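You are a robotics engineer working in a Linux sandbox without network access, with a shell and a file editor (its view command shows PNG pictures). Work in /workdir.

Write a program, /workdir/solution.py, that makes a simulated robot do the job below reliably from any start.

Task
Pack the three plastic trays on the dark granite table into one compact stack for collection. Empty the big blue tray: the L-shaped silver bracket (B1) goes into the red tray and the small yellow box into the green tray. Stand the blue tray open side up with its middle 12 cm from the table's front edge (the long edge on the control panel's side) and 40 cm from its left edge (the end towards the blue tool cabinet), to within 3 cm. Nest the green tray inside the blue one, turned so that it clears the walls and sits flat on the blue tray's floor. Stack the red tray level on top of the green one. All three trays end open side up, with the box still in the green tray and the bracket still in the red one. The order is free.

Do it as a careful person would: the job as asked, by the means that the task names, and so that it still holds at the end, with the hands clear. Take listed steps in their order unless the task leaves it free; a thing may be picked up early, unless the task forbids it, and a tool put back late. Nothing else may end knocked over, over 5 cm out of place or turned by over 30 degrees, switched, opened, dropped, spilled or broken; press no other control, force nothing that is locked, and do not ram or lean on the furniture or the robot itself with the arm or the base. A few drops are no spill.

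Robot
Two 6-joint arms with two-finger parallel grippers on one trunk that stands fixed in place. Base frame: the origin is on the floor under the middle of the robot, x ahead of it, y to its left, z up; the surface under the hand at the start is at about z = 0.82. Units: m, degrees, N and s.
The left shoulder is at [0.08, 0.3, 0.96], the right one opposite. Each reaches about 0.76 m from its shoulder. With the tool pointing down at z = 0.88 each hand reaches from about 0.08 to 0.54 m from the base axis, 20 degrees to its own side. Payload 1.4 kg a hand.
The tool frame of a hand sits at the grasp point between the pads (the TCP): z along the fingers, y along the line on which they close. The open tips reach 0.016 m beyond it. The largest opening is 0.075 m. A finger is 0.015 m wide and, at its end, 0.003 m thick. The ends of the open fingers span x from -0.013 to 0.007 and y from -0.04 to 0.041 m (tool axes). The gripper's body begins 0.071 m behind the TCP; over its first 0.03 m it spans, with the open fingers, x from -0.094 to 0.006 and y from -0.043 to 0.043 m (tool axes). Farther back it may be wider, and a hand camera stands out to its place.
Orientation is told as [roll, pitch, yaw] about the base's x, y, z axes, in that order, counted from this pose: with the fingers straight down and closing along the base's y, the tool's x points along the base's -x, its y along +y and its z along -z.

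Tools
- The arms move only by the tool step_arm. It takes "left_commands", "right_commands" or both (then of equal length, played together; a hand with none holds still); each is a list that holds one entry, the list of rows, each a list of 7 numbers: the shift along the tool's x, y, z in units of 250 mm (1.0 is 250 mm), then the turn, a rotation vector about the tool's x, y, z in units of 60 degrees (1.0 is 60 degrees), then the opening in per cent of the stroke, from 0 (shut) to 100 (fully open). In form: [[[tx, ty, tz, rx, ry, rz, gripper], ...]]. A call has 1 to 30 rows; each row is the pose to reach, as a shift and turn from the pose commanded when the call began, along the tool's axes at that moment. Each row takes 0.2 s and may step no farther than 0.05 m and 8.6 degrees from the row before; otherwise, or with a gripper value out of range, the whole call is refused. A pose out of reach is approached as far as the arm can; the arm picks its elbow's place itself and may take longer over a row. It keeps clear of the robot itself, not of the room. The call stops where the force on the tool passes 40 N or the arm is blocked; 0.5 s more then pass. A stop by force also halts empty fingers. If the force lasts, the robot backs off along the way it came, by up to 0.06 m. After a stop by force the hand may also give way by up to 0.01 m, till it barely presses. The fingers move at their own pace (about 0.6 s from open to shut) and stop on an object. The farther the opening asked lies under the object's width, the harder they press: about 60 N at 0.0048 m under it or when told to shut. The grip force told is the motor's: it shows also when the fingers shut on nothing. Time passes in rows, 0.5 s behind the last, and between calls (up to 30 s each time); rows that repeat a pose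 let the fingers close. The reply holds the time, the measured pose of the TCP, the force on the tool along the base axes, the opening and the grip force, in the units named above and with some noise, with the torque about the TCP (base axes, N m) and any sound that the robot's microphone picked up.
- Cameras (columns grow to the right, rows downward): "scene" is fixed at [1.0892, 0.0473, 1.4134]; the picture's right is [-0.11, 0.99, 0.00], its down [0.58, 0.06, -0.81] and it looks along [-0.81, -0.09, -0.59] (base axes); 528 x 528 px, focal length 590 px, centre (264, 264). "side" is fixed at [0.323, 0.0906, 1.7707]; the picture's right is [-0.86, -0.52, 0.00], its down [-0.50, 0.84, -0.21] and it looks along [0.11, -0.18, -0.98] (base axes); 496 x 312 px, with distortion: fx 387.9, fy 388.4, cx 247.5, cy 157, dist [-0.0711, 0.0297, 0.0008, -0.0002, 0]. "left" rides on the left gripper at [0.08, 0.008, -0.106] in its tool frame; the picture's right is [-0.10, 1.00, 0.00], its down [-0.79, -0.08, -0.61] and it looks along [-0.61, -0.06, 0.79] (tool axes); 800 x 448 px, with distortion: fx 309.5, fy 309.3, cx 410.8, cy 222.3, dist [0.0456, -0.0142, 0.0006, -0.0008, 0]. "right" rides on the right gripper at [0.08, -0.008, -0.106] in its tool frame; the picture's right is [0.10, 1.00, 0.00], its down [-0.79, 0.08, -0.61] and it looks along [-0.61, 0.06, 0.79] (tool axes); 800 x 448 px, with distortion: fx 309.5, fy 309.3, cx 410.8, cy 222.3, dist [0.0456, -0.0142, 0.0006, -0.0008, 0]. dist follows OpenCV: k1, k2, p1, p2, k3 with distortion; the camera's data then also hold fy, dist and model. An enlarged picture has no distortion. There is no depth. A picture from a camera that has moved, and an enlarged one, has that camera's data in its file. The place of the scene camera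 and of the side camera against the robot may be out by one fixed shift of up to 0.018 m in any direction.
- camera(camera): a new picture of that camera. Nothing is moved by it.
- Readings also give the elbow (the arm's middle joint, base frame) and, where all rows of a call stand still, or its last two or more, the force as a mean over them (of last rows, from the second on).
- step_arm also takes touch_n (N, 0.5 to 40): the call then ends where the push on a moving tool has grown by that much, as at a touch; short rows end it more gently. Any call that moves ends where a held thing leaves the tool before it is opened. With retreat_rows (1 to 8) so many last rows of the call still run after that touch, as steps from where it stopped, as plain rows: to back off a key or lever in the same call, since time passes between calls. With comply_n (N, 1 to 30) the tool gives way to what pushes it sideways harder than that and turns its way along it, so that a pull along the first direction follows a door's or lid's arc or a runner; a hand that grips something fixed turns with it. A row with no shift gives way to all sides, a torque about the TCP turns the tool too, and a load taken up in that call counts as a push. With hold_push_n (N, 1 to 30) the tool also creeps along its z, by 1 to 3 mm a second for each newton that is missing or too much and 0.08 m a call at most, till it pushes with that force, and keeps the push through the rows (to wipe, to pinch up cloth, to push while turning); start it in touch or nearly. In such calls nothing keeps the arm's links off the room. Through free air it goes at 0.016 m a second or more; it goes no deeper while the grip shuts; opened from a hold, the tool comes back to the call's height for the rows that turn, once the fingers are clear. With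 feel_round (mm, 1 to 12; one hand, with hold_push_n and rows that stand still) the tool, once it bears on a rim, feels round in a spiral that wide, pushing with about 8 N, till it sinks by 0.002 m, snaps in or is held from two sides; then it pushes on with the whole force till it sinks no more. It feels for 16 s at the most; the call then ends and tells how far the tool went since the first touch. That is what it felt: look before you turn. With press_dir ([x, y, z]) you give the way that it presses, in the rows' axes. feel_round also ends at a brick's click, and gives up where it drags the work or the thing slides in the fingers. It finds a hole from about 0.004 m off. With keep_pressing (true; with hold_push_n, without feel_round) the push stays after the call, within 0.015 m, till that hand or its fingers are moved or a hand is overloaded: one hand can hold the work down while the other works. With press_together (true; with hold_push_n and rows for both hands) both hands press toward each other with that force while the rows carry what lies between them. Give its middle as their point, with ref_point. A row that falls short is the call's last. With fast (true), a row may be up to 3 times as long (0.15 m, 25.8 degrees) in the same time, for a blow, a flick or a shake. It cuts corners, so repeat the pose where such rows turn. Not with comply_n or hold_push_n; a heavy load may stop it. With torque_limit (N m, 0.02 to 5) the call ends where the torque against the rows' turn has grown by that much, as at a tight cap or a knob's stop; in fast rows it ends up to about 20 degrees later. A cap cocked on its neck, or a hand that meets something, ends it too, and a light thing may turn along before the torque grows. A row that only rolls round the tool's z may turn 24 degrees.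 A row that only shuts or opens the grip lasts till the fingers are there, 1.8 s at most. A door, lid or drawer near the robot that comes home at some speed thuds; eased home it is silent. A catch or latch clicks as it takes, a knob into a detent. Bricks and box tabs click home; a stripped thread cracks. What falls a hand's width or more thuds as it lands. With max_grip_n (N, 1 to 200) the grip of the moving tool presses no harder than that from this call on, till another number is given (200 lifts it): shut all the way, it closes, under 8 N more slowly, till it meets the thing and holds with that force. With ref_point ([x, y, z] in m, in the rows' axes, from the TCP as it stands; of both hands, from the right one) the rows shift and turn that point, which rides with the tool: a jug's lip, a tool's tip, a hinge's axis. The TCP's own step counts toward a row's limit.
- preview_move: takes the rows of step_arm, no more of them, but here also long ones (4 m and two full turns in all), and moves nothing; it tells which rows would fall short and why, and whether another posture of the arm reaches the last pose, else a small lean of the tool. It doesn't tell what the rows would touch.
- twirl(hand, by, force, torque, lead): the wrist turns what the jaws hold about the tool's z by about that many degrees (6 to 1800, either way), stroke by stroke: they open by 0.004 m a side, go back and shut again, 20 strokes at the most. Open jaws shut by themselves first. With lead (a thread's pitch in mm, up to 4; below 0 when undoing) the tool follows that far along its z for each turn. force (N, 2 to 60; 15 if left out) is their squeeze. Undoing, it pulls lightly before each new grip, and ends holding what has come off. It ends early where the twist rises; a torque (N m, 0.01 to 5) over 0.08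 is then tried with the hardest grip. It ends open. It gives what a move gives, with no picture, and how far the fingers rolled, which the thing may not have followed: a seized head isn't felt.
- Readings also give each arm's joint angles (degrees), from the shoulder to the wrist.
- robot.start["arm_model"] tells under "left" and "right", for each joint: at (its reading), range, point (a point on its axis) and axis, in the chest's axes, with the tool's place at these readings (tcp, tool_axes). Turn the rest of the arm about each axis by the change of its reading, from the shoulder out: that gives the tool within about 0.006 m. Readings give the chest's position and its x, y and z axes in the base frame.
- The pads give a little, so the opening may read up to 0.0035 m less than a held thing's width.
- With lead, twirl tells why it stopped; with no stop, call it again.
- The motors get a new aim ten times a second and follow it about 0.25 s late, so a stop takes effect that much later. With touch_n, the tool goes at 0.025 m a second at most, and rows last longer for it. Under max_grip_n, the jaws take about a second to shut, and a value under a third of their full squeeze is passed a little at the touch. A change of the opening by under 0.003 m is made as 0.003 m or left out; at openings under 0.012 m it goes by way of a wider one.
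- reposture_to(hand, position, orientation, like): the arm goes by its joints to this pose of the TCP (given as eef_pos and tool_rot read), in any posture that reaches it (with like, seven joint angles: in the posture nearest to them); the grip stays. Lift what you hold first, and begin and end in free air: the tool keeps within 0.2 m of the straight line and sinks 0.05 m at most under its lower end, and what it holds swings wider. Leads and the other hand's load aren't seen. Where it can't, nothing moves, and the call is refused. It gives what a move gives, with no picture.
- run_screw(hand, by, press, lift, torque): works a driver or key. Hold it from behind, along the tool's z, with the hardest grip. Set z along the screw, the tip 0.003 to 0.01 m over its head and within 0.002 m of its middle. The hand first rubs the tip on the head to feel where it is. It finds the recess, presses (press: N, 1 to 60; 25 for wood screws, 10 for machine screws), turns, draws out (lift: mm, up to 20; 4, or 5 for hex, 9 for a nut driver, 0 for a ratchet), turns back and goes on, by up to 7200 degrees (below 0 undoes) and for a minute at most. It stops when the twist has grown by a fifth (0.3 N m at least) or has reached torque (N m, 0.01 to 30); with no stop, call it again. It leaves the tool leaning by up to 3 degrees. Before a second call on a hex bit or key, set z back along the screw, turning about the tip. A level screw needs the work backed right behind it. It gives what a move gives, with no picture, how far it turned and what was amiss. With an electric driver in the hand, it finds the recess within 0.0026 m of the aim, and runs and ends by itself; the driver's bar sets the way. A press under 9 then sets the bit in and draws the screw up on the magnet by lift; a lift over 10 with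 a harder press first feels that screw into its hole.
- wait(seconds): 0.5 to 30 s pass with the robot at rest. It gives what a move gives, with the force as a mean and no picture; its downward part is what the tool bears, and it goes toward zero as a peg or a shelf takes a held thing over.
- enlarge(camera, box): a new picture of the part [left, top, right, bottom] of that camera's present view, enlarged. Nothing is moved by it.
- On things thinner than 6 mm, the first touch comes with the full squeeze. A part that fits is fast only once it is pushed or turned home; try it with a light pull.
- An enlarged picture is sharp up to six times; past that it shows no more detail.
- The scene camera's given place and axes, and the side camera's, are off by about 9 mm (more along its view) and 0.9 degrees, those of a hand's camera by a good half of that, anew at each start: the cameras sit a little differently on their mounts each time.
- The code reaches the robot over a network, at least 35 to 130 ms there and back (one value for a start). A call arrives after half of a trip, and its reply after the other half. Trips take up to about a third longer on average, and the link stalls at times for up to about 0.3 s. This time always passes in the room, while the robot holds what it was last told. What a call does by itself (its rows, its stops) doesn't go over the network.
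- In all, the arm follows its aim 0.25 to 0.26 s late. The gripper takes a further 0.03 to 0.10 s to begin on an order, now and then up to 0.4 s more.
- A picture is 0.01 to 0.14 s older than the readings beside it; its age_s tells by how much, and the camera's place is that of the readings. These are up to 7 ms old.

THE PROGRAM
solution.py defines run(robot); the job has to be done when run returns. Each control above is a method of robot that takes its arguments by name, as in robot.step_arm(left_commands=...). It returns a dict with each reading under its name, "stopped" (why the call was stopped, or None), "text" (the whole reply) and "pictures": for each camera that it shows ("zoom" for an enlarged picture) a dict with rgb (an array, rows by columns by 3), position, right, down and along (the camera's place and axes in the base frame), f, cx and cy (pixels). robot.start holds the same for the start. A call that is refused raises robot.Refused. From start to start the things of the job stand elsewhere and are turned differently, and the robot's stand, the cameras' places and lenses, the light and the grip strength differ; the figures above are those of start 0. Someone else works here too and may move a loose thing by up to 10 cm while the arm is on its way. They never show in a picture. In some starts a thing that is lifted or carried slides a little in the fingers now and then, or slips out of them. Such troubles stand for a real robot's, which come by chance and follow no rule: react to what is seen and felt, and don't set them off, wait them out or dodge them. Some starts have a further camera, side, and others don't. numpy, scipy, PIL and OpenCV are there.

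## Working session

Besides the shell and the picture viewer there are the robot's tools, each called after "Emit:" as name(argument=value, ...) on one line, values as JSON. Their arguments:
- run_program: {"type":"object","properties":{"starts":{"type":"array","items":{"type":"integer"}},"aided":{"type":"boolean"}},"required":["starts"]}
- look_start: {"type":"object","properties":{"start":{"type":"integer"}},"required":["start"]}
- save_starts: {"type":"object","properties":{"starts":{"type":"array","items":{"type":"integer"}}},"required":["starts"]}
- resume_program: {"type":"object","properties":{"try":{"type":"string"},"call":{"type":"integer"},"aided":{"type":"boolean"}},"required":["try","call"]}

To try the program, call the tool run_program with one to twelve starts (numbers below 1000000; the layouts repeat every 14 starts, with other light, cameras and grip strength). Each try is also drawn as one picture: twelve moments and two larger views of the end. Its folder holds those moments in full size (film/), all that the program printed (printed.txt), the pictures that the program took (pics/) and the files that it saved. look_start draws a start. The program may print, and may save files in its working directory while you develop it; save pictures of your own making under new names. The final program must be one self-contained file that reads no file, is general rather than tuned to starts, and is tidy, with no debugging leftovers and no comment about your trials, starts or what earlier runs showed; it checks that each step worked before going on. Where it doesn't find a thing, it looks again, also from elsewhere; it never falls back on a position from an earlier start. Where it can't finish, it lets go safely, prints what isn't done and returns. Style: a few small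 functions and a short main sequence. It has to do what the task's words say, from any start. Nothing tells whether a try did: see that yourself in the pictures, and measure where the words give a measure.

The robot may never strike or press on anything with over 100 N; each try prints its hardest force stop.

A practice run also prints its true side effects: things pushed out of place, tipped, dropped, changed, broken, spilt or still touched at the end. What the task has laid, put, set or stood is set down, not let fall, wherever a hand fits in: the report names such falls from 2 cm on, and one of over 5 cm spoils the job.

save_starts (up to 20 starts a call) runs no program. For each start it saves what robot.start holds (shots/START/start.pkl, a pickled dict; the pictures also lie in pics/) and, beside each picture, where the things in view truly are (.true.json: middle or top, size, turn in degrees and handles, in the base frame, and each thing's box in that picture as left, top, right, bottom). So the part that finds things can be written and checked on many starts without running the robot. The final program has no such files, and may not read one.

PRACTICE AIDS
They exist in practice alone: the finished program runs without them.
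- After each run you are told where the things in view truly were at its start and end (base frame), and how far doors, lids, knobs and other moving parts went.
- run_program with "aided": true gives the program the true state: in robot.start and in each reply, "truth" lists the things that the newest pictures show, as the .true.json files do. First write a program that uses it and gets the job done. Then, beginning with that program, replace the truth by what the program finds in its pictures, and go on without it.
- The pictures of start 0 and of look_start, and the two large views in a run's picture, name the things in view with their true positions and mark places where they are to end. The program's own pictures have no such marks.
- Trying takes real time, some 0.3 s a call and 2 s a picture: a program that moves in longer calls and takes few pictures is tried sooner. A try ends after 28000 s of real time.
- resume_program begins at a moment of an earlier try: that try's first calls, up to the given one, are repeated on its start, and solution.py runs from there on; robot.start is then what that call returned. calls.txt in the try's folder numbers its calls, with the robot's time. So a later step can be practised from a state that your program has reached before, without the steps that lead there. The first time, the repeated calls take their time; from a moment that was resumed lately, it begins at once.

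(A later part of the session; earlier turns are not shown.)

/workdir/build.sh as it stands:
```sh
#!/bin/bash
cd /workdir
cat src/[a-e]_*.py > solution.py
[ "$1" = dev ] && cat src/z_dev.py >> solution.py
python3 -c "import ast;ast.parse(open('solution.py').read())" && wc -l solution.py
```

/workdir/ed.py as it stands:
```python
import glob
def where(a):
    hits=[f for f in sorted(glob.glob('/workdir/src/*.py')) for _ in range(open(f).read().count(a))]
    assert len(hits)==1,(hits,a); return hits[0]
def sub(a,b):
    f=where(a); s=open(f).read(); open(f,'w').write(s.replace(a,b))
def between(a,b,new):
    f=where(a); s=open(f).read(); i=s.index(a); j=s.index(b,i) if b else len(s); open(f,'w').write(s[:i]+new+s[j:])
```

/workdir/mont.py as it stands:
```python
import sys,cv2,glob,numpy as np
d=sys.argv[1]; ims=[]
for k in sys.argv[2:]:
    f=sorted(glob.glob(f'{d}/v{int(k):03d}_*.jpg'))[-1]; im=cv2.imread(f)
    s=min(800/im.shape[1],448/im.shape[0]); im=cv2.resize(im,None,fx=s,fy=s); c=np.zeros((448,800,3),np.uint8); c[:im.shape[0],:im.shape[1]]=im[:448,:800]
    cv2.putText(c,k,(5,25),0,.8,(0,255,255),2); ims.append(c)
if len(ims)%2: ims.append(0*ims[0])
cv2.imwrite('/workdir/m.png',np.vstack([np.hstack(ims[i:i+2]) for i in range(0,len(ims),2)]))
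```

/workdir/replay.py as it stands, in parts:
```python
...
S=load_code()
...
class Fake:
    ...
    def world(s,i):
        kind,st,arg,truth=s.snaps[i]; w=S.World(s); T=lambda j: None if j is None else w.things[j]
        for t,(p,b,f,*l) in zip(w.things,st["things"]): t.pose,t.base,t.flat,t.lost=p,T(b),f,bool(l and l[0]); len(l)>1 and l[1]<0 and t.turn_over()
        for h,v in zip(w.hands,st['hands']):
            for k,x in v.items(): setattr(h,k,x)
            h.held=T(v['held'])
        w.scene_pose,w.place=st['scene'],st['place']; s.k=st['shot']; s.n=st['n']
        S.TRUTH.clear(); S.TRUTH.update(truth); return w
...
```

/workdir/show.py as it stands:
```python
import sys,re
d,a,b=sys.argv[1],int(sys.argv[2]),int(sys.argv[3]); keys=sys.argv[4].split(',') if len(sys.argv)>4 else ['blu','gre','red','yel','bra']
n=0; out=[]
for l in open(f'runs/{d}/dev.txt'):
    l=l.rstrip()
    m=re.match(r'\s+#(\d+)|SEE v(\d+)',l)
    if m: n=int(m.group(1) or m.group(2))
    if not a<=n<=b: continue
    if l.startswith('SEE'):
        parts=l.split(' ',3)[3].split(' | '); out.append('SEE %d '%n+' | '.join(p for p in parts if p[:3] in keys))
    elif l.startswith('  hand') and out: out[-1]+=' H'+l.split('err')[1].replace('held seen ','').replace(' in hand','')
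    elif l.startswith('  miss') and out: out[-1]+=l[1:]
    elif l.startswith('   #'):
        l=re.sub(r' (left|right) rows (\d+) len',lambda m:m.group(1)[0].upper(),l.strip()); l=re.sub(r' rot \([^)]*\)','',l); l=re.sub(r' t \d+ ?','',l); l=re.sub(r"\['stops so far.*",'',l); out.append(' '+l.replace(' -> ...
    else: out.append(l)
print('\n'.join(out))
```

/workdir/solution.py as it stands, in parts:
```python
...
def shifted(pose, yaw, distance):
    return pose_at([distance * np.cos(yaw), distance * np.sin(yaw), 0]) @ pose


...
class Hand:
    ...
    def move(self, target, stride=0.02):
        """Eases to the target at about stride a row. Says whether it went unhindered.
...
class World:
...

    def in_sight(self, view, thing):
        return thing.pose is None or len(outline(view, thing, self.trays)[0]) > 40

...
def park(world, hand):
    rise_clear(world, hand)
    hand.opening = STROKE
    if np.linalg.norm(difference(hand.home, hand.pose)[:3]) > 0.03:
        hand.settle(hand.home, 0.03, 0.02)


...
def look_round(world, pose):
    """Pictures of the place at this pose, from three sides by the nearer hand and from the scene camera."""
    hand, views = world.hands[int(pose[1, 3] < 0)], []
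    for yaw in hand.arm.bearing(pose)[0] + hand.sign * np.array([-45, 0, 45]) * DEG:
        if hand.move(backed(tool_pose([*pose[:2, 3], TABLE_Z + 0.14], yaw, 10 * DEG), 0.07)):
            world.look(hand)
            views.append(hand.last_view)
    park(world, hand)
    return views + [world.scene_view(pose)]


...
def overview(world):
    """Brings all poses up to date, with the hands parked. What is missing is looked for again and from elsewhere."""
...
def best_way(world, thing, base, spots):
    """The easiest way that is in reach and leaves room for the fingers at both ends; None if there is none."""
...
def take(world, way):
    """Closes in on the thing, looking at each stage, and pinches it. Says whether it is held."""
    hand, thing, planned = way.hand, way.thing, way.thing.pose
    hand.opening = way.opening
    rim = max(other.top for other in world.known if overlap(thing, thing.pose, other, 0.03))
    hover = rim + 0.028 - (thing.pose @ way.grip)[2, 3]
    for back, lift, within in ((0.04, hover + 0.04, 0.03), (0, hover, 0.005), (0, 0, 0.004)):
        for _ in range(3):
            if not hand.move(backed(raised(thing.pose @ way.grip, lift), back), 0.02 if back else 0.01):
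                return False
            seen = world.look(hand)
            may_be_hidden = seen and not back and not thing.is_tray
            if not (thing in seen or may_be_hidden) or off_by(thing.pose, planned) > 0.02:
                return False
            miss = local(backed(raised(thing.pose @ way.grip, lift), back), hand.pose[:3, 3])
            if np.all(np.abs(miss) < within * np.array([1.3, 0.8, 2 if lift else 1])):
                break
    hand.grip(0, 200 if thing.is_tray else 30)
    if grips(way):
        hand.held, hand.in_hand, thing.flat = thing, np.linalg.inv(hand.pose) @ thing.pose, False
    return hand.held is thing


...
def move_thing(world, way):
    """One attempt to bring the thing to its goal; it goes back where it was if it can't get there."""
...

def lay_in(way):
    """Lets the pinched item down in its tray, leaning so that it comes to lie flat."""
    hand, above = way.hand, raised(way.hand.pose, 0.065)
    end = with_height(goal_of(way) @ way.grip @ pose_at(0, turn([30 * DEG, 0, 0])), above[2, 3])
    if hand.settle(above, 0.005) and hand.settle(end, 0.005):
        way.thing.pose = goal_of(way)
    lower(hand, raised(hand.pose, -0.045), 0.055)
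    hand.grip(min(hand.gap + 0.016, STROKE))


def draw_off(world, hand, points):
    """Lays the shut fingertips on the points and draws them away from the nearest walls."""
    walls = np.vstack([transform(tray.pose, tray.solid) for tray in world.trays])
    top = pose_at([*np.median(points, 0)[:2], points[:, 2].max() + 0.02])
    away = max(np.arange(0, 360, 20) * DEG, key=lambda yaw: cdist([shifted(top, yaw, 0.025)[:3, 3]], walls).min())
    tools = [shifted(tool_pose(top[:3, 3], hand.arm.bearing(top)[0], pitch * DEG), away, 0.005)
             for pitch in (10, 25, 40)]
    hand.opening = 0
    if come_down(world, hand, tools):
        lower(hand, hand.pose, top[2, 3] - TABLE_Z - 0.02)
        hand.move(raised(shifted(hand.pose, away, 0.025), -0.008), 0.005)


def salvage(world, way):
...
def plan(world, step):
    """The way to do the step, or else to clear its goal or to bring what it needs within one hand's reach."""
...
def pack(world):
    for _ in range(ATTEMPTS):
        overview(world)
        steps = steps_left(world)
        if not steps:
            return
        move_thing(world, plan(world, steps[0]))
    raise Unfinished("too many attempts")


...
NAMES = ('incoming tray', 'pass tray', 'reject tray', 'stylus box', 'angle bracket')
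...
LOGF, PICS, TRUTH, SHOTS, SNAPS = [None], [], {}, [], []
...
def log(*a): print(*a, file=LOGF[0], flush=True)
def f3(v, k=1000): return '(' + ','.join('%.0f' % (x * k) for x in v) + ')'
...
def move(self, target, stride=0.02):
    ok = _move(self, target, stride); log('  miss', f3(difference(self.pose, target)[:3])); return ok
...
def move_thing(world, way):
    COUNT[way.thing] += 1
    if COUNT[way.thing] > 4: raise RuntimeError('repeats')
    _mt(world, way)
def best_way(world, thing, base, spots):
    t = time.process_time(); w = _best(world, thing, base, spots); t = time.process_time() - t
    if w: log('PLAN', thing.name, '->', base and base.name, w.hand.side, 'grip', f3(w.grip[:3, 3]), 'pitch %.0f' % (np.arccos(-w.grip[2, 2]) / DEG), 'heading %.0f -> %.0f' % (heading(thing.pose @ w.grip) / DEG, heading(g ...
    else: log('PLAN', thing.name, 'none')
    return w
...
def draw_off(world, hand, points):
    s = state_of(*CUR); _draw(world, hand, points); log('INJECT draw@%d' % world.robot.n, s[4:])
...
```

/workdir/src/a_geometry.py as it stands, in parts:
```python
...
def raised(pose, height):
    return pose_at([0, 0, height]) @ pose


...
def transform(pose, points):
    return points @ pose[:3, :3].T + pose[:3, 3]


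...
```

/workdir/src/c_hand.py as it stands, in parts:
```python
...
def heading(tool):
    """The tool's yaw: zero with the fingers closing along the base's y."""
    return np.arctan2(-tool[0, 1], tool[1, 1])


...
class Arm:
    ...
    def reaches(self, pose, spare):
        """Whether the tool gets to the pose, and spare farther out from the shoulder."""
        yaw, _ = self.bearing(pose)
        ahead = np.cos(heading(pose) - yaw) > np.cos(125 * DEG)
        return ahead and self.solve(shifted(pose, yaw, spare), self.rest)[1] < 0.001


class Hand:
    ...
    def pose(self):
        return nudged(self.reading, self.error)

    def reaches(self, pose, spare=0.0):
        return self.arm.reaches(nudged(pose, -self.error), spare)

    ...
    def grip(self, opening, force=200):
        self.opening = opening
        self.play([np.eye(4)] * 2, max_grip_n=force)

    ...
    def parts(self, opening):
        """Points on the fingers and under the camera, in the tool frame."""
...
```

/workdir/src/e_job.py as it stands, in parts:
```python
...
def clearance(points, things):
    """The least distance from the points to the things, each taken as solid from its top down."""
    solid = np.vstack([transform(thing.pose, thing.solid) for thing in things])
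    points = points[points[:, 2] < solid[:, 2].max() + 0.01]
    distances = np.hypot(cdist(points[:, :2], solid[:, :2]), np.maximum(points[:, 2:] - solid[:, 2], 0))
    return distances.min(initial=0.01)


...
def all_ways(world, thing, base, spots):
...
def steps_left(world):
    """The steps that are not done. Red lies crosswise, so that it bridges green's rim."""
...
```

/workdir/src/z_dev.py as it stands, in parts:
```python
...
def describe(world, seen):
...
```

Emit:
run_program(starts=[1,11,2,4,12], aided=true)

```text
start 1: the program ran to its end; ended at 733 s after 419 calls; force stops 0; side effects: none; picture: runs/025_start1/film.png
truly, at the start (base frame, m): angle bracket middle [0.579, -0.063, 0.831], turned -90.0 degrees; reject tray middle [0.52, 0.172, 0.837], turned -131.0 degrees; stylus box middle [0.576, -0.153, 0.832], turned 0.0 degrees; pass tray middle [0.449, -0.338, 0.837], turned 16.0 degrees; incoming tray middle [0.546, -0.091, 0.834], turned -90.0 degrees; granite table middle [0.95, -0.48, 0.755], turned -90.0 degrees; speed dial middle [0.64, -0.278, 0.852], turned to 75.0 degrees (shut 0.0, open 150.0); program dial middle [0.64, -0.344, 0.852], turned to 0.0 degrees (shut 0.0, open 150.0); minus y key middle [0.646, -0.428, 0.847], slid to -0.0 (shut 0.0, open 0.003); minus x key middle [0.676, -0.398, 0.847], slid to -0.0 (shut 0.0, open 0.003); dome light switch middle [0.706, -0.305, 0.846], turned to -11.0 degrees (shut -11.0, open 11.0); back light switch middle [0.706, -0.34, 0.846], turned to -11.0 degrees (shut -11.0, open 11.0); ring light switch middle [0.706, -0.27, 0.846], turned to 11.0 degrees (shut -11.0, open 11.0); plus x key middle [0.676, -0.458, 0.847], slid to -0.0 (shut 0.0, open 0.003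); down key middle [0.654, -0.504, 0.847], slid to -0.0 (shut 0.0, open 0.003); plus y key middle [0.706, -0.428, 0.847], slid to -0.0 (shut 0.0, open 0.003)
truly, at the end (base frame, m): angle bracket middle [0.456, -0.033, 0.87], turned 35.0 degrees; reject tray middle [0.464, -0.046, 0.876], turned 179.0 degrees; stylus box middle [0.465, -0.044, 0.836], turned 45.0 degrees; pass tray middle [0.464, -0.043, 0.841], turned 89.0 degrees; incoming tray middle [0.464, -0.046, 0.834], turned -90.0 degrees; granite table middle [0.95, -0.48, 0.755], turned -90.0 degrees; program dial middle [0.64, -0.344, 0.852], turned to 0.0 degrees (shut 0.0, open 150.0); speed dial middle [0.64, -0.278, 0.852], turned to 75.0 degrees (shut 0.0, open 150.0); minus y key middle [0.646, -0.428, 0.847], slid to -0.0 (shut 0.0, open 0.003); minus x key middle [0.676, -0.398, 0.847], slid to -0.0 (shut 0.0, open 0.003); down key middle [0.654, -0.504, 0.847], slid to -0.0 (shut 0.0, open 0.003); plus x key middle [0.676, -0.458, 0.847], slid to -0.0 (shut 0.0, open 0.003); back light switch middle [0.706, -0.34, 0.846], turned to -11.0 degrees (shut -11.0, open 11.0); dome light switch middle [0.706, -0.305, 0.846], turned to -11.0 degrees (shut -11.0, open 11.0); park key middle [0.654, -0.55, 0.847], slid to -0.0 (shut 0.0, open 0.003); plus y key middle [0.706, -0.428, 0.847], slid to -0.0 (shut 0.0, open 0.003)
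truly, parts that move: speed dial turns from 0 (shut) to 150 (open) degrees: 75 at the start, 75 to 75 on the way, 75 at the end; program dial turns from 0 (shut) to 150 (open) degrees: 0 at the start, 0 to 0 on the way, 0 at the end; minus y key slides from 0 (shut) to 3 (open) mm: -0 at the start, -0 to -0 on the way, -0 at the end; minus x key slides from 0 (shut) to 3 (open) mm: -0 at the start, -0 to -0 on the way, -0 at the end; dome light switch turns from -11 (shut) to 11 (open) degrees: -11 at the start, -11 to -11 on the way, -11 at the end; back light switch turns from -11 (shut) to 11 (open) degrees: -11 at the start, -11 to -11 on the way, -11 at the end; ring light switch turns from -11 (shut) to 11 (open) degrees: 11 at the start, 11 to 11 on the way, 11 at the end; plus x key slides from 0 (shut) to 3 (open) mm: -0 at the start, -0 to -0 on the way, -0 at the end
The trays are stacked, with the box in the green one and the bracket in the red one.

start 11: the program ran to its end; ended at 610 s after 364 calls; force stops 0; side effects: none; picture: runs/025_start11/film.png
truly, at the start (base frame, m): angle bracket middle [0.61, -0.004, 0.831], turned -90.0 degrees; reject tray middle [0.556, 0.221, 0.837], turned 133.0 degrees; stylus box middle [0.607, -0.094, 0.832], turned 0.0 degrees; pass tray middle [0.478, -0.22, 0.837], turned -147.0 degrees; incoming tray middle [0.577, -0.032, 0.834], turned -90.0 degrees; granite table middle [0.95, -0.43, 0.755], turned -90.0 degrees; program dial middle [0.64, -0.294, 0.852], turned to 0.0 degrees (shut 0.0, open 150.0); speed dial middle [0.64, -0.228, 0.852], turned to 75.0 degrees (shut 0.0, open 150.0); minus y key middle [0.646, -0.378, 0.847], slid to -0.0 (shut 0.0, open 0.003); minus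 x key middle [0.676, -0.348, 0.847], slid to -0.0 (shut 0.0, open 0.003); plus x key middle [0.676, -0.408, 0.847], slid to -0.0 (shut 0.0, open 0.003); down key middle [0.654, -0.454, 0.847], slid to -0.0 (shut 0.0, open 0.003); back light switch middle [0.706, -0.29, 0.846], turned to -11.0 degrees (shut -11.0, open 11.0); dome light switch middle [0.706, -0.255, 0.846], turned to -11.0 degrees (shut -11.0, open 11.0); plus y key middle [0.706, -0.378, 0.847], slid to -0.0 (shut 0.0, open 0.003); ring light switch middle [0.706, -0.22, 0.846], turned to 11.0 degrees (shut -11.0, open 11.0)
truly, at the end (base frame, m): angle bracket middle [0.473, -0.014, 0.87], turned 164.0 degrees; reject tray middle [0.464, 0.0, 0.876], turned 179.0 degrees; stylus box middle [0.463, 0.0, 0.839], turned 43.0 degrees; pass tray middle [0.464, 0.001, 0.841], turned -91.0 degrees; incoming tray middle [0.463, -0.001, 0.834], turned -91.0 degrees; granite table middle [0.95, -0.43, 0.755], turned -90.0 degrees; minus y key middle [0.646, -0.378, 0.847], slid to -0.0 (shut 0.0, open 0.003); program dial middle [0.64, -0.294, 0.852], turned to 0.0 degrees (shut 0.0, open 150.0); down key middle [0.654, -0.454, 0.847], slid to -0.0 (shut 0.0, open 0.003); speed dial middle [0.64, -0.228, 0.852], turned to 75.0 degrees (shut 0.0, open 150.0); minus x key middle [0.676, -0.348, 0.847], slid to -0.0 (shut 0.0, open 0.003); plus x key middle [0.676, -0.408, 0.847], slid to -0.0 (shut 0.0, open 0.003); park key middle [0.654, -0.5, 0.847], slid to -0.0 (shut 0.0, open 0.003); run key middle [0.654, -0.54, 0.847], slid to -0.0 (shut 0.0, open 0.003); plus y key middle [0.706, -0.378, 0.847], slid to -0.0 (shut 0.0, open 0.003); up key middle [0.701, -0.454, 0.847], slid to -0.0 (shut 0.0,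 open 0.003)
truly, parts that move: program dial turns from 0 (shut) to 150 (open) degrees: 0 at the start, 0 to 0 on the way, 0 at the end; speed dial turns from 0 (shut) to 150 (open) degrees: 75 at the start, 75 to 75 on the way, 75 at the end; minus y key slides from 0 (shut) to 3 (open) mm: -0 at the start, -0 to -0 on the way, -0 at the end; minus x key slides from 0 (shut) to 3 (open) mm: -0 at the start, -0 to -0 on the way, -0 at the end; plus x key slides from 0 (shut) to 3 (open) mm: -0 at the start, -0 to -0 on the way, -0 at the end; down key slides from 0 (shut) to 3 (open) mm: -0 at the start, -0 to -0 on the way, -0 at the end; back light switch turns from -11 (shut) to 11 (open) degrees: -11 at the start, -11 to -11 on the way, -11 at the end; dome light switch turns from -11 (shut) to 11 (open) degrees: -11 at the start, -11 to -11 on the way, -11 at the end
The trays are stacked, with the box in the green one and the bracket in the red one.

start 2: the program ran to its end; ended at 535 s after 302 calls; force stops 0; side effects: none; picture: runs/025_start2/film.png
truly, at the start (base frame, m): angle bracket middle [0.622, 0.064, 0.831], turned -90.0 degrees; reject tray middle [0.524, 0.265, 0.837], turned -160.0 degrees; stylus box middle [0.619, -0.026, 0.832], turned 0.0 degrees; pass tray middle [0.531, -0.204, 0.837], turned 117.0 degrees; incoming tray middle [0.589, 0.036, 0.834], turned -90.0 degrees; granite table middle [1.0, -0.43, 0.755], turned -90.0 degrees; program dial middle [0.69, -0.294, 0.852], turned to 0.0 degrees (shut 0.0, open 150.0); speed dial middle [0.69, -0.228, 0.852], turned to 75.0 degrees (shut 0.0, open 150.0); minus y key middle [0.696, -0.378, 0.847], slid to -0.0 (shut 0.0, open 0.003); minus x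 key middle [0.726, -0.348, 0.847], slid to -0.0 (shut 0.0, open 0.003); down key middle [0.704, -0.454, 0.847], slid to -0.0 (shut 0.0, open 0.003); plus x key middle [0.726, -0.408, 0.847], slid to -0.0 (shut 0.0, open 0.003); back light switch middle [0.756, -0.29, 0.846], turned to -11.0 degrees (shut -11.0, open 11.0); dome light switch middle [0.756, -0.255, 0.846], turned to -11.0 degrees (shut -11.0, open 11.0); park key middle [0.704, -0.5, 0.847], slid to -0.0 (shut 0.0, open 0.003); plus y key middle [0.756, -0.378, 0.847], slid to -0.0 (shut 0.0, open 0.003)
truly, at the end (base frame, m): angle bracket middle [0.535, 0.16, 0.827], turned -170.0 degrees; reject tray middle [0.53, 0.252, 0.837], turned -162.0 degrees; stylus box middle [0.548, -0.112, 0.831], turned 12.0 degrees; pass tray middle [0.531, -0.204, 0.837], turned 117.0 degrees; incoming tray middle [0.513, 0.0, 0.834], turned -90.0 degrees; granite table middle [1.0, -0.43, 0.755], turned -90.0 degrees; program dial middle [0.69, -0.294, 0.852], turned to 0.0 degrees (shut 0.0, open 150.0); minus y key middle [0.696, -0.378, 0.847], slid to -0.0 (shut 0.0, open 0.003); down key middle [0.704, -0.454, 0.847], slid to -0.0 (shut 0.0, open 0.003); speed dial middle [0.69, -0.228, 0.852], turned to 75.0 degrees (shut 0.0, open 150.0); minus x key middle [0.726, -0.348, 0.847], slid to -0.0 (shut 0.0, open 0.003); plus x key middle [0.726, -0.408, 0.847], slid to -0.0 (shut 0.0, open 0.003); park key middle [0.704, -0.5, 0.847], slid to -0.0 (shut 0.0, open 0.003); run key middle [0.704, -0.54, 0.847], slid to -0.0 (shut 0.0, open 0.003); plus y key middle [0.756, -0.378, 0.847], slid to -0.0 (shut 0.0, open 0.003); up key middle [0.751, -0.454, 0.847], slid to -0.0 (shut 0.0, open 0.003)
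truly, parts that move: program dial turns from 0 (shut) to 150 (open) degrees: 0 at the start, 0 to 0 on the way, 0 at the end; speed dial turns from 0 (shut) to 150 (open) degrees: 75 at the start, 75 to 75 on the way, 75 at the end; minus y key slides from 0 (shut) to 3 (open) mm: -0 at the start, -0 to -0 on the way, -0 at the end; minus x key slides from 0 (shut) to 3 (open) mm: -0 at the start, -0 to -0 on the way, -0 at the end; down key slides from 0 (shut) to 3 (open) mm: -0 at the start, -0 to -0 on the way, -0 at the end; plus x key slides from 0 (shut) to 3 (open) mm: -0 at the start, -0 to -0 on the way, -0 at the end; back light switch turns from -11 (shut) to 11 (open) degrees: -11 at the start, -11 to -11 on the way, -11 at the end; dome light switch turns from -11 (shut) to 11 (open) degrees: -11 at the start, -11 to -11 on the way, -11 at the end
meError('repeats')
                             ^^^^^^^^^^^^^^^^^^^^^^^^^^^^^
RuntimeError: repeats

start 4: the program ran to its end; ended at 550 s after 321 calls; force stops 0; side effects: none; picture: runs/025_start4/film.png
truly, at the start (base frame, m): angle bracket middle [0.63, -0.027, 0.831], turned -90.0 degrees; reject tray middle [0.551, 0.176, 0.837], turned 65.0 degrees; stylus box middle [0.627, -0.117, 0.832], turned 0.0 degrees; pass tray middle [0.509, -0.337, 0.837], turned 38.0 degrees; incoming tray middle [0.597, -0.055, 0.834], turned -90.0 degrees; granite table middle [1.0, -0.48, 0.755], turned -90.0 degrees; speed dial middle [0.69, -0.278, 0.852], turned to 75.0 degrees (shut 0.0, open 150.0); program dial middle [0.69, -0.344, 0.852], turned to 0.0 degrees (shut 0.0, open 150.0); minus y key middle [0.696, -0.428, 0.847], slid to -0.0 (shut 0.0, open 0.003); minus x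 key middle [0.726, -0.398, 0.847], slid to -0.0 (shut 0.0, open 0.003); dome light switch middle [0.756, -0.305, 0.846], turned to -11.0 degrees (shut -11.0, open 11.0); ring light switch middle [0.756, -0.27, 0.846], turned to 11.0 degrees (shut -11.0, open 11.0); back light switch middle [0.756, -0.34, 0.846], turned to -11.0 degrees (shut -11.0, open 11.0); plus x key middle [0.726, -0.458, 0.847], slid to -0.0 (shut 0.0, open 0.003); down key middle [0.704, -0.504, 0.847], slid to -0.0 (shut 0.0, open 0.003); plus y key middle [0.756, -0.428, 0.847], slid to -0.0 (shut 0.0, open 0.003)
truly, at the end (base frame, m): angle bracket middle [0.498, -0.065, 0.87], turned 9.0 degrees; reject tray middle [0.52, -0.049, 0.876], turned 0.0 degrees; stylus box middle [0.519, -0.049, 0.836], turned 45.0 degrees; pass tray middle [0.518, -0.049, 0.841], turned 90.0 degrees; incoming tray middle [0.513, -0.048, 0.834], turned -90.0 degrees; granite table middle [1.0, -0.48, 0.755], turned -90.0 degrees; program dial middle [0.69, -0.344, 0.852], turned to 0.0 degrees (shut 0.0, open 150.0); minus y key middle [0.696, -0.428, 0.847], slid to -0.0 (shut 0.0, open 0.003); speed dial middle [0.69, -0.278, 0.852], turned to 75.0 degrees (shut 0.0, open 150.0); down key middle [0.704, -0.504, 0.847], slid to -0.0 (shut 0.0, open 0.003); minus x key middle [0.726, -0.398, 0.847], slid to -0.0 (shut 0.0, open 0.003); plus x key middle [0.726, -0.458, 0.847], slid to -0.0 (shut 0.0, open 0.003); park key middle [0.704, -0.55, 0.847], slid to -0.0 (shut 0.0, open 0.003); back light switch middle [0.756, -0.34, 0.846], turned to -11.0 degrees (shut -11.0, open 11.0); plus y key middle [0.756, -0.428, 0.847], slid to -0.0 (shut 0.0, open 0.003); dome light switch middle [0.756, -0.305,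 0.846], turned to -11.0 degrees (shut -11.0, open 11.0)
truly, parts that move: speed dial turns from 0 (shut) to 150 (open) degrees: 75 at the start, 75 to 75 on the way, 75 at the end; program dial turns from 0 (shut) to 150 (open) degrees: 0 at the start, 0 to 0 on the way, 0 at the end; minus y key slides from 0 (shut) to 3 (open) mm: -0 at the start, -0 to -0 on the way, -0 at the end; minus x key slides from 0 (shut) to 3 (open) mm: -0 at the start, -0 to -0 on the way, -0 at the end; dome light switch turns from -11 (shut) to 11 (open) degrees: -11 at the start, -11 to -11 on the way, -11 at the end; ring light switch turns from -11 (shut) to 11 (open) degrees: 11 at the start, 11 to 11 on the way, 11 at the end; back light switch turns from -11 (shut) to 11 (open) degrees: -11 at the start, -11 to -11 on the way, -11 at the end; plus x key slides from 0 (shut) to 3 (open) mm: -0 at the start, -0 to -0 on the way, -0 at the end
The trays are stacked, with the box in the green one and the bracket in the red one.

start 12: the program ran to its end; ended at 295 s after 223 calls; force stops 0; side effects: none; picture: runs/025_start12/film.png
truly, at the start (base frame, m): angle bracket middle [0.601, -0.067, 0.831], turned -90.0 degrees; reject tray middle [0.545, 0.174, 0.837], turned -18.0 degrees; stylus box middle [0.598, -0.157, 0.832], turned 0.0 degrees; pass tray middle [0.511, -0.319, 0.837], turned 0.0 degrees; incoming tray middle [0.568, -0.095, 0.834], turned -90.0 degrees; granite table middle [1.0, -0.48, 0.755], turned -90.0 degrees; speed dial middle [0.69, -0.278, 0.852], turned to 75.0 degrees (shut 0.0, open 150.0); program dial middle [0.69, -0.344, 0.852], turned to 0.0 degrees (shut 0.0, open 150.0); minus y key middle [0.696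, -0.428, 0.847], slid to -0.0 (shut 0.0, open 0.003); minus x key middle [0.726, -0.398, 0.847], slid to -0.0 (shut 0.0, open 0.003); dome light switch middle [0.756, -0.305, 0.846], turned to -11.0 degrees (shut -11.0, open 11.0); back light switch middle [0.756, -0.34, 0.846], turned to -11.0 degrees (shut -11.0, open 11.0); ring light switch middle [0.756, -0.27, 0.846], turned to 11.0 degrees (shut -11.0, open 11.0); plus x key middle [0.726, -0.458, 0.847], slid to -0.0 (shut 0.0, open 0.003); down key middle [0.704, -0.504, 0.847], slid to -0.0 (shut 0.0, open 0.003); plus y key middle [0.756, -0.428, 0.847], slid to -0.0 (shut 0.0, open 0.003)
truly, at the end (base frame, m): angle bracket middle [0.519, 0.209, 0.831], turned -89.0 degrees; reject tray middle [0.51, 0.22, 0.837], turned 0.0 degrees; stylus box middle [0.541, -0.125, 0.832], turned 0.0 degrees; pass tray middle [0.515, -0.278, 0.837], turned 0.0 degrees; incoming tray middle [0.513, -0.048, 0.834], turned -89.0 degrees; granite table middle [1.0, -0.48, 0.755], turned -90.0 degrees; program dial middle [0.69, -0.344, 0.852], turned to 0.0 degrees (shut 0.0, open 150.0); speed dial middle [0.69, -0.278, 0.852], turned to 75.0 degrees (shut 0.0, open 150.0); minus y key middle [0.696, -0.428, 0.847], slid to -0.0 (shut 0.0, open 0.003); minus x key middle [0.726, -0.398, 0.847], slid to -0.0 (shut 0.0, open 0.003); down key middle [0.704, -0.504, 0.847], slid to -0.0 (shut 0.0, open 0.003); plus x key middle [0.726, -0.458, 0.847], slid to -0.0 (shut 0.0, open 0.003); park key middle [0.704, -0.55, 0.847], slid to -0.0 (shut 0.0, open 0.003); back light switch middle [0.756, -0.34, 0.846], turned to -11.0 degrees (shut -11.0, open 11.0); plus y key middle [0.756, -0.428, 0.847], slid to -0.0 (shut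 0.0, open 0.003); dome light switch middle [0.756, -0.305, 0.846], turned to -11.0 degrees (shut -11.0, open 11.0)
truly, parts that move: speed dial turns from 0 (shut) to 150 (open) degrees: 75 at the start, 75 to 75 on the way, 75 at the end; program dial turns from 0 (shut) to 150 (open) degrees: 0 at the start, 0 to 0 on the way, 0 at the end; minus y key slides from 0 (shut) to 3 (open) mm: -0 at the start, -0 to -0 on the way, -0 at the end; minus x key slides from 0 (shut) to 3 (open) mm: -0 at the start, -0 to -0 on the way, -0 at the end; dome light switch turns from -11 (shut) to 11 (open) degrees: -11 at the start, -11 to -11 on the way, -11 at the end; back light switch turns from -11 (shut) to 11 (open) degrees: -11 at the start, -11 to -11 on the way, -11 at the end; ring light switch turns from -11 (shut) to 11 (open) degrees: 11 at the start, 11 to 11 on the way, 11 at the end; plus x key slides from 0 (shut) to 3 (open) mm: -0 at the start, -0 to -0 on the way, -0 at the end
meError('repeats')
                             ^^^^^^^^^^^^^^^^^^^^^^^^^^^^^
RuntimeError: repeats
```

```bash
cd /workdir && for s in 1 11 2 4 12; do echo == $s; grep -a '^INJECT\|^PLAN.*none' runs/025_start$s/dev.txt | cut -c8-70 | tr '\n' ';'; echo; done
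```

```text
== 1
|drop ket T40 z60 red+17;pinch@61 T40 z60 red+18 gap 0;end T0 z19 red+28;|drop ket T23 z43 blu+31;pinch@99 T23 z43 blu+31 gap 0;end T0 z19 blu+31;|drop ket T9 z52 blu-18;pinch@139 T9 z52 blu-19 gap 18;end T0 z19 red+43;|drop box T180 z20 blu+44;|drop ket T38 z49 blu-22;pinch@216 T38 z49 blu-22 gap 17;draw@243 T0 z15 blu-35;end T0 z15 blu-35;|drop ket T32 z48 red+23;pinch@282 T32 z48 red+23 gap 0;end T0 z19 red+24;|drop ket T90 z60 blu-25;pinch@323 T90 z60 blu-26 gap 15;end T180 z19 red+41;
== 11
|drop ket T0 z15 red-39;|drop ket T29 z48 blu-23;pinch@85 T29 z48 blu-23 gap 0;end T0 z15 red-24;|drop ket T90 z50 blu-32;pinch@125 T90 z50 blu-32 gap 0;draw@140 T90 z50 blu-31;end T180 z15 blu-36;|drop box T90 z26 blu+34;|drop ket T180 z19 blu+40;|drop ket T90 z60 blu-19;pinch@220 T90 z60 blu-19 gap 15;draw@243 T90 z64 red+37;end T0 z19 red+25;|drop ket T0 z19 red+39;
== 2
|drop ket T45 z57 red+17;pinch@62 T45 z57 red+17 gap 19;end T180 z19 red+39;|drop ket T180 z15 blu-44;|drop ket T0 z15 blu-40;|drop box T90 z22 gre-12;|drop ket T90 z50 red-15;pinch@174 T90 z50 red-15 gap 0;draw@193 T90 z50 red-20;end T180 z15 red-21;|drop ket T0 z15 red-34;
== 4
|drop ket T26 z45 blu+29;pinch@62 T26 z45 blu+30 gap 22;end T0 z19 red+49;|drop ket T90 z46 blu-18;pinch@112 T90 z46 blu-18 gap 15;draw@135 T90 z64 red+47;draw@159 T90 z64 red+51;end T180 z19 red+39;|drop ket T180 z19 red+38;|drop box T0 z16 gre-22;acket none;acket none;acket none;
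== 12
|drop ket T0 z15 blu-31;acket none;acket none;|drop box T0 z20 blu+19;acket none;acket none;acket none;acket none;llow box none;llow box none;llow box none;llow box none;llow box none;
```

```bash
cd /workdir && export OMP_NUM_THREADS=1 && for s in 2 12 4; do grep -a '^PLAN' runs/025_start$s/dev.txt | tail -13 | cut -c6-110 | uniq -c; echo; done; python3 show.py 025_start2 252 278 bra | cut -c1-150
```

```text
      1 blue tray -> None left grip (94,25,28) pitch 25 heading 0 -> -0 cost 12.3 0.1s
      1 bracket -> red tray left grip (-12,11,19) pitch 35 heading -0 -> 20 cost 15.6 0.4s
      1 bracket -> red tray left grip (-12,-12,20) pitch 25 heading 70 -> -27 cost 13.9 0.5s
      1 bracket -> red tray left grip (21,8,20) pitch 15 heading -45 -> -27 cost 10.3 0.1s
      1 yellow box -> green tray right grip (5,-0,20) pitch 25 heading -0 -> 27 cost 13.9 0.2s
      1 bracket -> red tray left grip (21,-8,20) pitch 15 heading 41 -> 18 cost 10.9 0.1s
      1 bracket -> red tray left grip (21,8,20) pitch 15 heading -6 -> -27 cost 16.5 0.8s
      2 bracket -> red tray left grip (-12,11,19) pitch 35 heading -81 -> 18 cost 16.2 0.8s
      4 bracket -> red tray left grip (-12,11,19) pitch 35 heading -81 -> 18 cost 16.2 0.9s

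      1 bracket none
      1 red tray -> None left grip (-4,54,32) pitch 15 heading -17 -> -0 cost 9.8 0.1s
      1 bracket -> red tray left grip (-12,12,20) pitch 25 heading -24 -> -1 cost 12.8 0.2s
      1 yellow box none
      1 green tray -> None right grip (-4,-54,32) pitch 15 heading -1 -> -0 cost 9.3 0.2s
      1 yellow box none
      1 green tray -> None right grip (-4,-54,32) pitch 15 heading 1 -> -0 cost 9.3 0.2s
      1 yellow box none
      1 green tray -> None right grip (-4,-54,32) pitch 15 heading 1 -> -0 cost 9.2 0.2s
      1 yellow box none
      1 green tray -> None right grip (-4,-54,32) pitch 15 heading 0 -> -0 cost 9.3 0.2s
      1 yellow box none
      1 green tray -> None right grip (-4,-54,32) pitch 15 heading 1 -> -0 cost 9.3 0.2s

      1 blue tray -> None right grip (94,-25,28) pitch 25 heading -0 -> 0 cost 12.1 0.1s
      1 bracket -> red tray left grip (-12,11,19) pitch 35 heading -0 -> -25 cost 16.4 0.4s
      1 bracket -> red tray left grip (22,-8,20) pitch 25 heading 46 -> -25 cost 12.4 0.1s
      1 bracket -> red tray left grip (-12,-12,20) pitch 25 heading -14 -> -25 cost 12.9 0.2s
      1 yellow box -> green tray right grip (-19,0,20) pitch 15 heading -0 -> -7 cost 15.0 0.6s
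      3 bracket none
      1 yellow box -> green tray right grip (-4,0,20) pitch 15 heading -7 -> -7 cost 10.2 0.1s
      1 green tray -> blue tray right grip (-61,4,32) pitch 15 heading -52 -> 0 cost 9.5 0.0s
      1 red tray -> green tray left grip (-61,22,31) pitch 35 heading -25 -> -90 cost 13.5 0.1s

SEE 253 bra* (535,158,0) -171 t0 e(-0,-2,0)-1 T0
SEE 254 bra* (535,159,0) -171 t0 e(-0,-1,0)-1 T0
PLAN bracket -> red tray left grip (-12,11,19) pitch 35 heading -81 -> 18 cost 16.2 0.9s
 #255L 282 g47(546,199,922) F (-12,1,-3) 35.0 miss (-3,0,-1)
SEE 256 bra (535,159,0) -171 t0 e(-0,-1,0)-1 T0 H (-3,1,2) (-1,-1,1)
 #257L 45 g47(542,232,943) F (-5,0,-1) 35.0 miss (0,-6,-8)
SEE 259 bra (535,159,0) -171 t0 e(-0,-1,0)-1 T0 H (-3,-2,1) (-1,-1,1)
 #260L 248 g100(363,370,1031) F (3,-0,1) 74.9 miss (-0,-2,3)
 #261L 220 g100(507,231,957) F (-6,1,-2) 74.9 miss (-2,2,-2)
SEE 262 bra* (533,161,0) -169 t0 e(-2,1,0)1 T0 H (-2,-0,-3) (-2,-1,1)
 #263L 58 g100(477,185,961) F (6,-2,2) 74.9 miss (2,-1,-2)
SEE 264 bra* (533,160,0) -171 t0 e(-2,0,0)-1 T0 H (-2,-1,-2) (-2,-1,1)
 #265L 50 g100(477,135,961) F (2,-1,-0) 74.9 miss (-5,2,-2)
SEE 266 bra* (532,158,0) -169 t0 e(-3,-2,0)1 T0 H (-2,-2,-1) (-2,-1,1)
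 #267L 273 g100(363,371,1029) F (0,-1,-1) 74.9 miss (1,-1,-2)
SEE 269 bra* (535,159,0) -171 t0 e(-0,-1,0)-1 T0
SEE 270 bra* (535,160,0) -171 t0 e(-0,-0,0)-1 T0
PLAN bracket -> red tray left grip (-12,11,19) pitch 35 heading -81 -> 18 cost 16.2 0.9s
 #271L 281 g47(548,200,924) F (-5,1,-1) 35.0 miss (-2,0,1)
SEE 272 bra (535,160,0) -171 t0 e(-0,-0,0)-1 T0 H (-3,1,2) (-1,-1,1)
 #273L 57 g47(541,238,946) F (1,0,-3) 35.0 miss (-2,-2,-8)
SEE 275 bra (535,160,0) -171 t0 e(-0,-0,0)-1 T0 H (-3,-2,1) (-1,-1,1)
 #276L 238 g100(363,373,1030) F (6,1,4) 74.9 miss (0,1,1)
 #277L 221 g100(506,230,958) F (-7,1,-2) 74.9 miss (-2,1,-1)
SEE 278 bra* (533,160,0) -169 t0 e(-2,0,0)1 T0 H (-2,-0,-2) (-2,-1,1)
```

```bash
cd /workdir && export OMP_NUM_THREADS=1 && python3 mont.py runs/025_start2 256 259; cat > t39.py <<'E'
from replay import *
F=Fake('/workdir/runs/025_start12')
w=F.world(len(F.snaps)-1); print(S.describe(w,[]))
step=S.steps_left(w)[0]; seen=set()
for way in S.all_ways(w,*step):
    k=(way.hand.side,tuple(np.round(way.grip[:3].ravel(),3)))
    if k in seen: continue
    seen.add(k); st=step.thing.pose@way.grip
    c=S.clearance(S.transform(st,way.hand.parts(way.opening)),w.known)
    r=[way.hand.reaches(S.raised(st,l),.008) for l in (0,.055)]
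    if c>.001 and way.hand.side=='right' and abs(S.heading(st))<2.2 or (all(r) and way.hand.side=='right' and way.width>.05): print(way.hand.side,'w%.0f'%(way.width*1000),'head %.0f pitch %.0f'%(S.heading(st)/S.DEG,np.arccos(-way.grip[2,2])/S.DEG),'c %.1f'%(c*1000),r)
E
python3 t39.py
```

```text
blu (513,-49,0) -90 t0 e(0,-1,0)-1 T0 | gre (515,-281,0) 0 t0 e(0,-3,0)0 T0 | red (511,218,0) -1 t0 e(1,-2,0)-1 T0 | yel (542,-127,4) -179 t0 e(1,-2,0)1 T0 | bra (521,206,4) -89 t0 e(2,-3,0)0 T0
right w60 head 91 pitch 25 c 0.0 [np.True_, np.True_]
right w60 head 91 pitch 35 c 0.0 [np.True_, np.True_]
right w60 head 91 pitch 45 c 0.1 [np.True_, np.True_]
```

View /workdir/m.png

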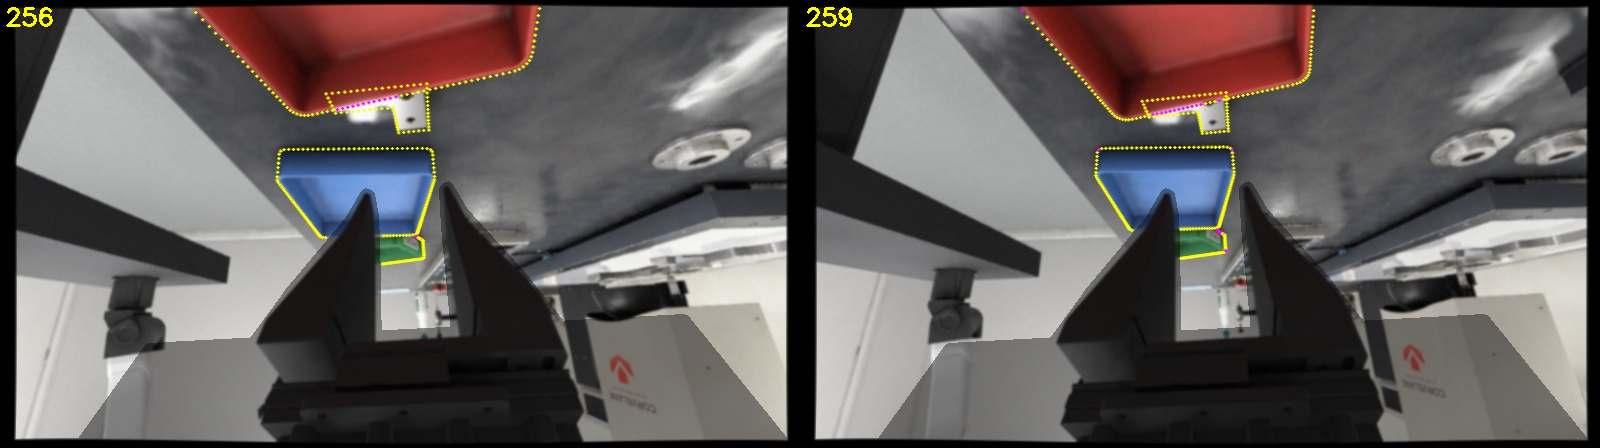

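```bash
cd /workdir && cat > p4.py <<'E'
from ed import *
sub("may_be_hidden = seen and not back and not thing.is_tray","may_be_hidden = seen and not thing.is_tray")
sub('''    def in_sight(self, view, thing):''','''    def nearer_hand(self, pose):
        return self.hands[int(pose[1, 3] < 0)]

    def in_sight(self, view, thing):''')
sub("hand, views = world.hands[int(pose[1, 3] < 0)], []","hand, views = world.nearer_hand(pose), []")
sub('''        hand.move(raised(shifted(hand.pose, away, 0.025), -0.008), 0.005)
''','''        hand.move(raised(shifted(hand.pose, away, 0.025), -0.008), 0.005)
    park(world, hand)
''')
sub('''            lay_in(way)
        park(world, hand)
''','''            lay_in(way)
        park(world, hand)
''')
sub('''        move_thing(world, plan(world, steps[0]))
''','''        thing = steps[0].thing
        if thing.is_tray or best_way(world, thing, None, [thing.pose]):
            move_thing(world, plan(world, steps[0]))
        else:
            draw_off(world, world.nearer_hand(thing.pose), transform(thing.pose, thing.solid))
''')
E
python3 p4.py; cat > x_draw.py <<'E'

INJECT = ''
def pack(world):
    overview(world); move_thing(world, plan(world, steps_left(world)[0]))
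    for item, name in [(world.box, 'stylus box'), (world.bracket, 'angle bracket')] * 2:
        overview(world); a = {k: dict(v) for k, v in TRUTH.items()}; n = world.robot.n
        draw_off(world, world.nearer_hand(item.pose), transform(item.pose, item.solid)); overview(world)
        log('INJECT @%d' % n, *['%s %s %.0f T%.0f' % (k[:3], f3(np.subtract(TRUTH[k]['centre'], a[k]['centre'])), TRUTH[k]['yaw'] - a[k]['yaw'], TRUTH[k].get('tilt', 0)) for k in (name, NAMES[0])])
E
./build.sh dev && cat x_draw.py >> solution.py
```

```text
1472 solution.py
```

Emit:
run_program(starts=[12,5], aided=true)

```text
start 12: the program ran to its end; ended at 153 s after 85 calls; force stops 0; side effects: none; picture: runs/026_start12/film.png
truly, at the start (base frame, m): angle bracket middle [0.601, -0.067, 0.831], turned -90.0 degrees; reject tray middle [0.545, 0.174, 0.837], turned -18.0 degrees; stylus box middle [0.598, -0.157, 0.832], turned 0.0 degrees; pass tray middle [0.511, -0.319, 0.837], turned 0.0 degrees; incoming tray middle [0.568, -0.095, 0.834], turned -90.0 degrees; granite table middle [1.0, -0.48, 0.755], turned -90.0 degrees; speed dial middle [0.69, -0.278, 0.852], turned to 75.0 degrees (shut 0.0, open 150.0); program dial middle [0.69, -0.344, 0.852], turned to 0.0 degrees (shut 0.0, open 150.0); minus y key middle [0.696, -0.428, 0.847], slid to -0.0 (shut 0.0, open 0.003); minus x key middle [0.726, -0.398, 0.847], slid to -0.0 (shut 0.0, open 0.003); dome light switch middle [0.756, -0.305, 0.846], turned to -11.0 degrees (shut -11.0, open 11.0); back light switch middle [0.756, -0.34, 0.846], turned to -11.0 degrees (shut -11.0, open 11.0); ring light switch middle [0.756, -0.27, 0.846], turned to 11.0 degrees (shut -11.0, open 11.0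); plus x key middle [0.726, -0.458, 0.847], slid to -0.0 (shut 0.0, open 0.003); down key middle [0.704, -0.504, 0.847], slid to -0.0 (shut 0.0, open 0.003); plus y key middle [0.756, -0.428, 0.847], slid to -0.0 (shut 0.0, open 0.003)
truly, at the end (base frame, m): angle bracket middle [0.531, -0.024, 0.831], turned -87.0 degrees; reject tray middle [0.545, 0.174, 0.837], turned -18.0 degrees; stylus box middle [0.537, -0.085, 0.832], turned -1.0 degrees; pass tray middle [0.511, -0.319, 0.837], turned 0.0 degrees; incoming tray middle [0.514, -0.046, 0.834], turned -89.0 degrees; granite table middle [1.0, -0.48, 0.755], turned -90.0 degrees; program dial middle [0.69, -0.344, 0.852], turned to 0.0 degrees (shut 0.0, open 150.0); speed dial middle [0.69, -0.278, 0.852], turned to 75.0 degrees (shut 0.0, open 150.0); minus y key middle [0.696, -0.428, 0.847], slid to -0.0 (shut 0.0, open 0.003); minus x key middle [0.726, -0.398, 0.847], slid to -0.0 (shut 0.0, open 0.003); down key middle [0.704, -0.504, 0.847], slid to -0.0 (shut 0.0, open 0.003); plus x key middle [0.726, -0.458, 0.847], slid to -0.0 (shut 0.0, open 0.003); park key middle [0.704, -0.55, 0.847], slid to -0.0 (shut 0.0, open 0.003); back light switch middle [0.756, -0.34, 0.846], turned to -11.0 degrees (shut -11.0, open 11.0); dome light switch middle [0.756, -0.305, 0.846], turned to -11.0 degrees (shut -11.0, open 11.0); plus y key middle [0.756, -0.428, 0.847], slid to -0.0 (shut 0.0, open 0.003)
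truly, parts that move: speed dial turns from 0 (shut) to 150 (open) degrees: 75 at the start, 75 to 75 on the way, 75 at the end; program dial turns from 0 (shut) to 150 (open) degrees: 0 at the start, 0 to 0 on the way, 0 at the end; minus y key slides from 0 (shut) to 3 (open) mm: -0 at the start, -0 to -0 on the way, -0 at the end; minus x key slides from 0 (shut) to 3 (open) mm: -0 at the start, -0 to -0 on the way, -0 at the end; dome light switch turns from -11 (shut) to 11 (open) degrees: -11 at the start, -11 to -11 on the way, -11 at the end; back light switch turns from -11 (shut) to 11 (open) degrees: -11 at the start, -11 to -11 on the way, -11 at the end; ring light switch turns from -11 (shut) to 11 (open) degrees: 11 at the start, 11 to 11 on the way, 11 at the end; plus x key slides from 0 (shut) to 3 (open) mm: -0 at the start, -0 to -0 on the way, -0 at the end
The trays are stacked, with the box in the green one and the bracket in the red one.

start 5: the program ran to its end; ended at 154 s after 86 calls; force stops 0; side effects: none; picture: runs/026_start5/film.png
truly, at the start (base frame, m): angle bracket middle [0.578, 0.076, 0.831], turned -90.0 degrees; reject tray middle [0.463, 0.262, 0.837], turned -129.0 degrees; stylus box middle [0.575, -0.014, 0.832], turned 0.0 degrees; pass tray middle [0.437, -0.248, 0.837], turned -44.0 degrees; incoming tray middle [0.545, 0.048, 0.834], turned -90.0 degrees; granite table middle [0.95, -0.38, 0.755], turned -90.0 degrees; program dial middle [0.64, -0.244, 0.852], turned to 0.0 degrees (shut 0.0, open 150.0); minus y key middle [0.646, -0.328, 0.847], slid to -0.0 (shut 0.0, open 0.003); speed dial middle [0.64, -0.178, 0.852], turned to 75.0 degrees (shut 0.0, open 150.0); down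 key middle [0.654, -0.404, 0.847], slid to -0.0 (shut 0.0, open 0.003); minus x key middle [0.676, -0.298, 0.847], slid to -0.0 (shut 0.0, open 0.003); plus x key middle [0.676, -0.358, 0.847], slid to -0.0 (shut 0.0, open 0.003); park key middle [0.654, -0.45, 0.847], slid to -0.0 (shut 0.0, open 0.003); plus y key middle [0.706, -0.328, 0.847], slid to -0.0 (shut 0.0, open 0.003); back light switch middle [0.706, -0.24, 0.846], turned to -11.0 degrees (shut -11.0, open 11.0); run key middle [0.654, -0.49, 0.847], slid to -0.0 (shut 0.0, open 0.003)
truly, at the end (base frame, m): angle bracket middle [0.482, 0.075, 0.831], turned -89.0 degrees; reject tray middle [0.463, 0.262, 0.837], turned -129.0 degrees; stylus box middle [0.478, 0.014, 0.832], turned -1.0 degrees; pass tray middle [0.437, -0.248, 0.837], turned -44.0 degrees; incoming tray middle [0.465, 0.054, 0.834], turned -90.0 degrees; granite table middle [0.95, -0.38, 0.755], turned -90.0 degrees; minus y key middle [0.646, -0.328, 0.847], slid to -0.0 (shut 0.0, open 0.003); down key middle [0.654, -0.404, 0.847], slid to -0.0 (shut 0.0, open 0.003); park key middle [0.654, -0.45, 0.847], slid to -0.0 (shut 0.0, open 0.003); program dial middle [0.64, -0.244, 0.852], turned to 0.0 degrees (shut 0.0, open 150.0); run key middle [0.654, -0.49, 0.847], slid to -0.0 (shut 0.0, open 0.003); plus x key middle [0.676, -0.358, 0.847], slid to -0.0 (shut 0.0, open 0.003); minus x key middle [0.676, -0.298, 0.847], slid to -0.0 (shut 0.0, open 0.003); up key middle [0.701, -0.404, 0.847], slid to -0.0 (shut 0.0, open 0.003); speed dial middle [0.64, -0.178, 0.852], turned to 75.0 degrees (shut 0.0, open 150.0); zero key middle [0.701, -0.45, 0.847], slid to -0.0 (shut 0.0, open 0.003)
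truly, parts that move: program dial turns from 0 (shut) to 150 (open) degrees: 0 at the start, 0 to 0 on the way, 0 at the end; minus y key slides from 0 (shut) to 3 (open) mm: -0 at the start, -0 to -0 on the way, -0 at the end; speed dial turns from 0 (shut) to 150 (open) degrees: 75 at the start, 75 to 75 on the way, 75 at the end; down key slides from 0 (shut) to 3 (open) mm: -0 at the start, -0 to -0 on the way, -0 at the end; minus x key slides from 0 (shut) to 3 (open) mm: -0 at the start, -0 to -0 on the way, -0 at the end; plus x key slides from 0 (shut) to 3 (open) mm: -0 at the start, -0 to -0 on the way, -0 at the end; park key slides from 0 (shut) to 3 (open) mm: -0 at the start, -0 to -0 on the way, -0 at the end; plus y key slides from 0 (shut) to 3 (open) mm: -0 at the start, -0 to -0 on the way, -0 at the end
The trays are stacked, with the box in the green one and the bracket in the red one.
```

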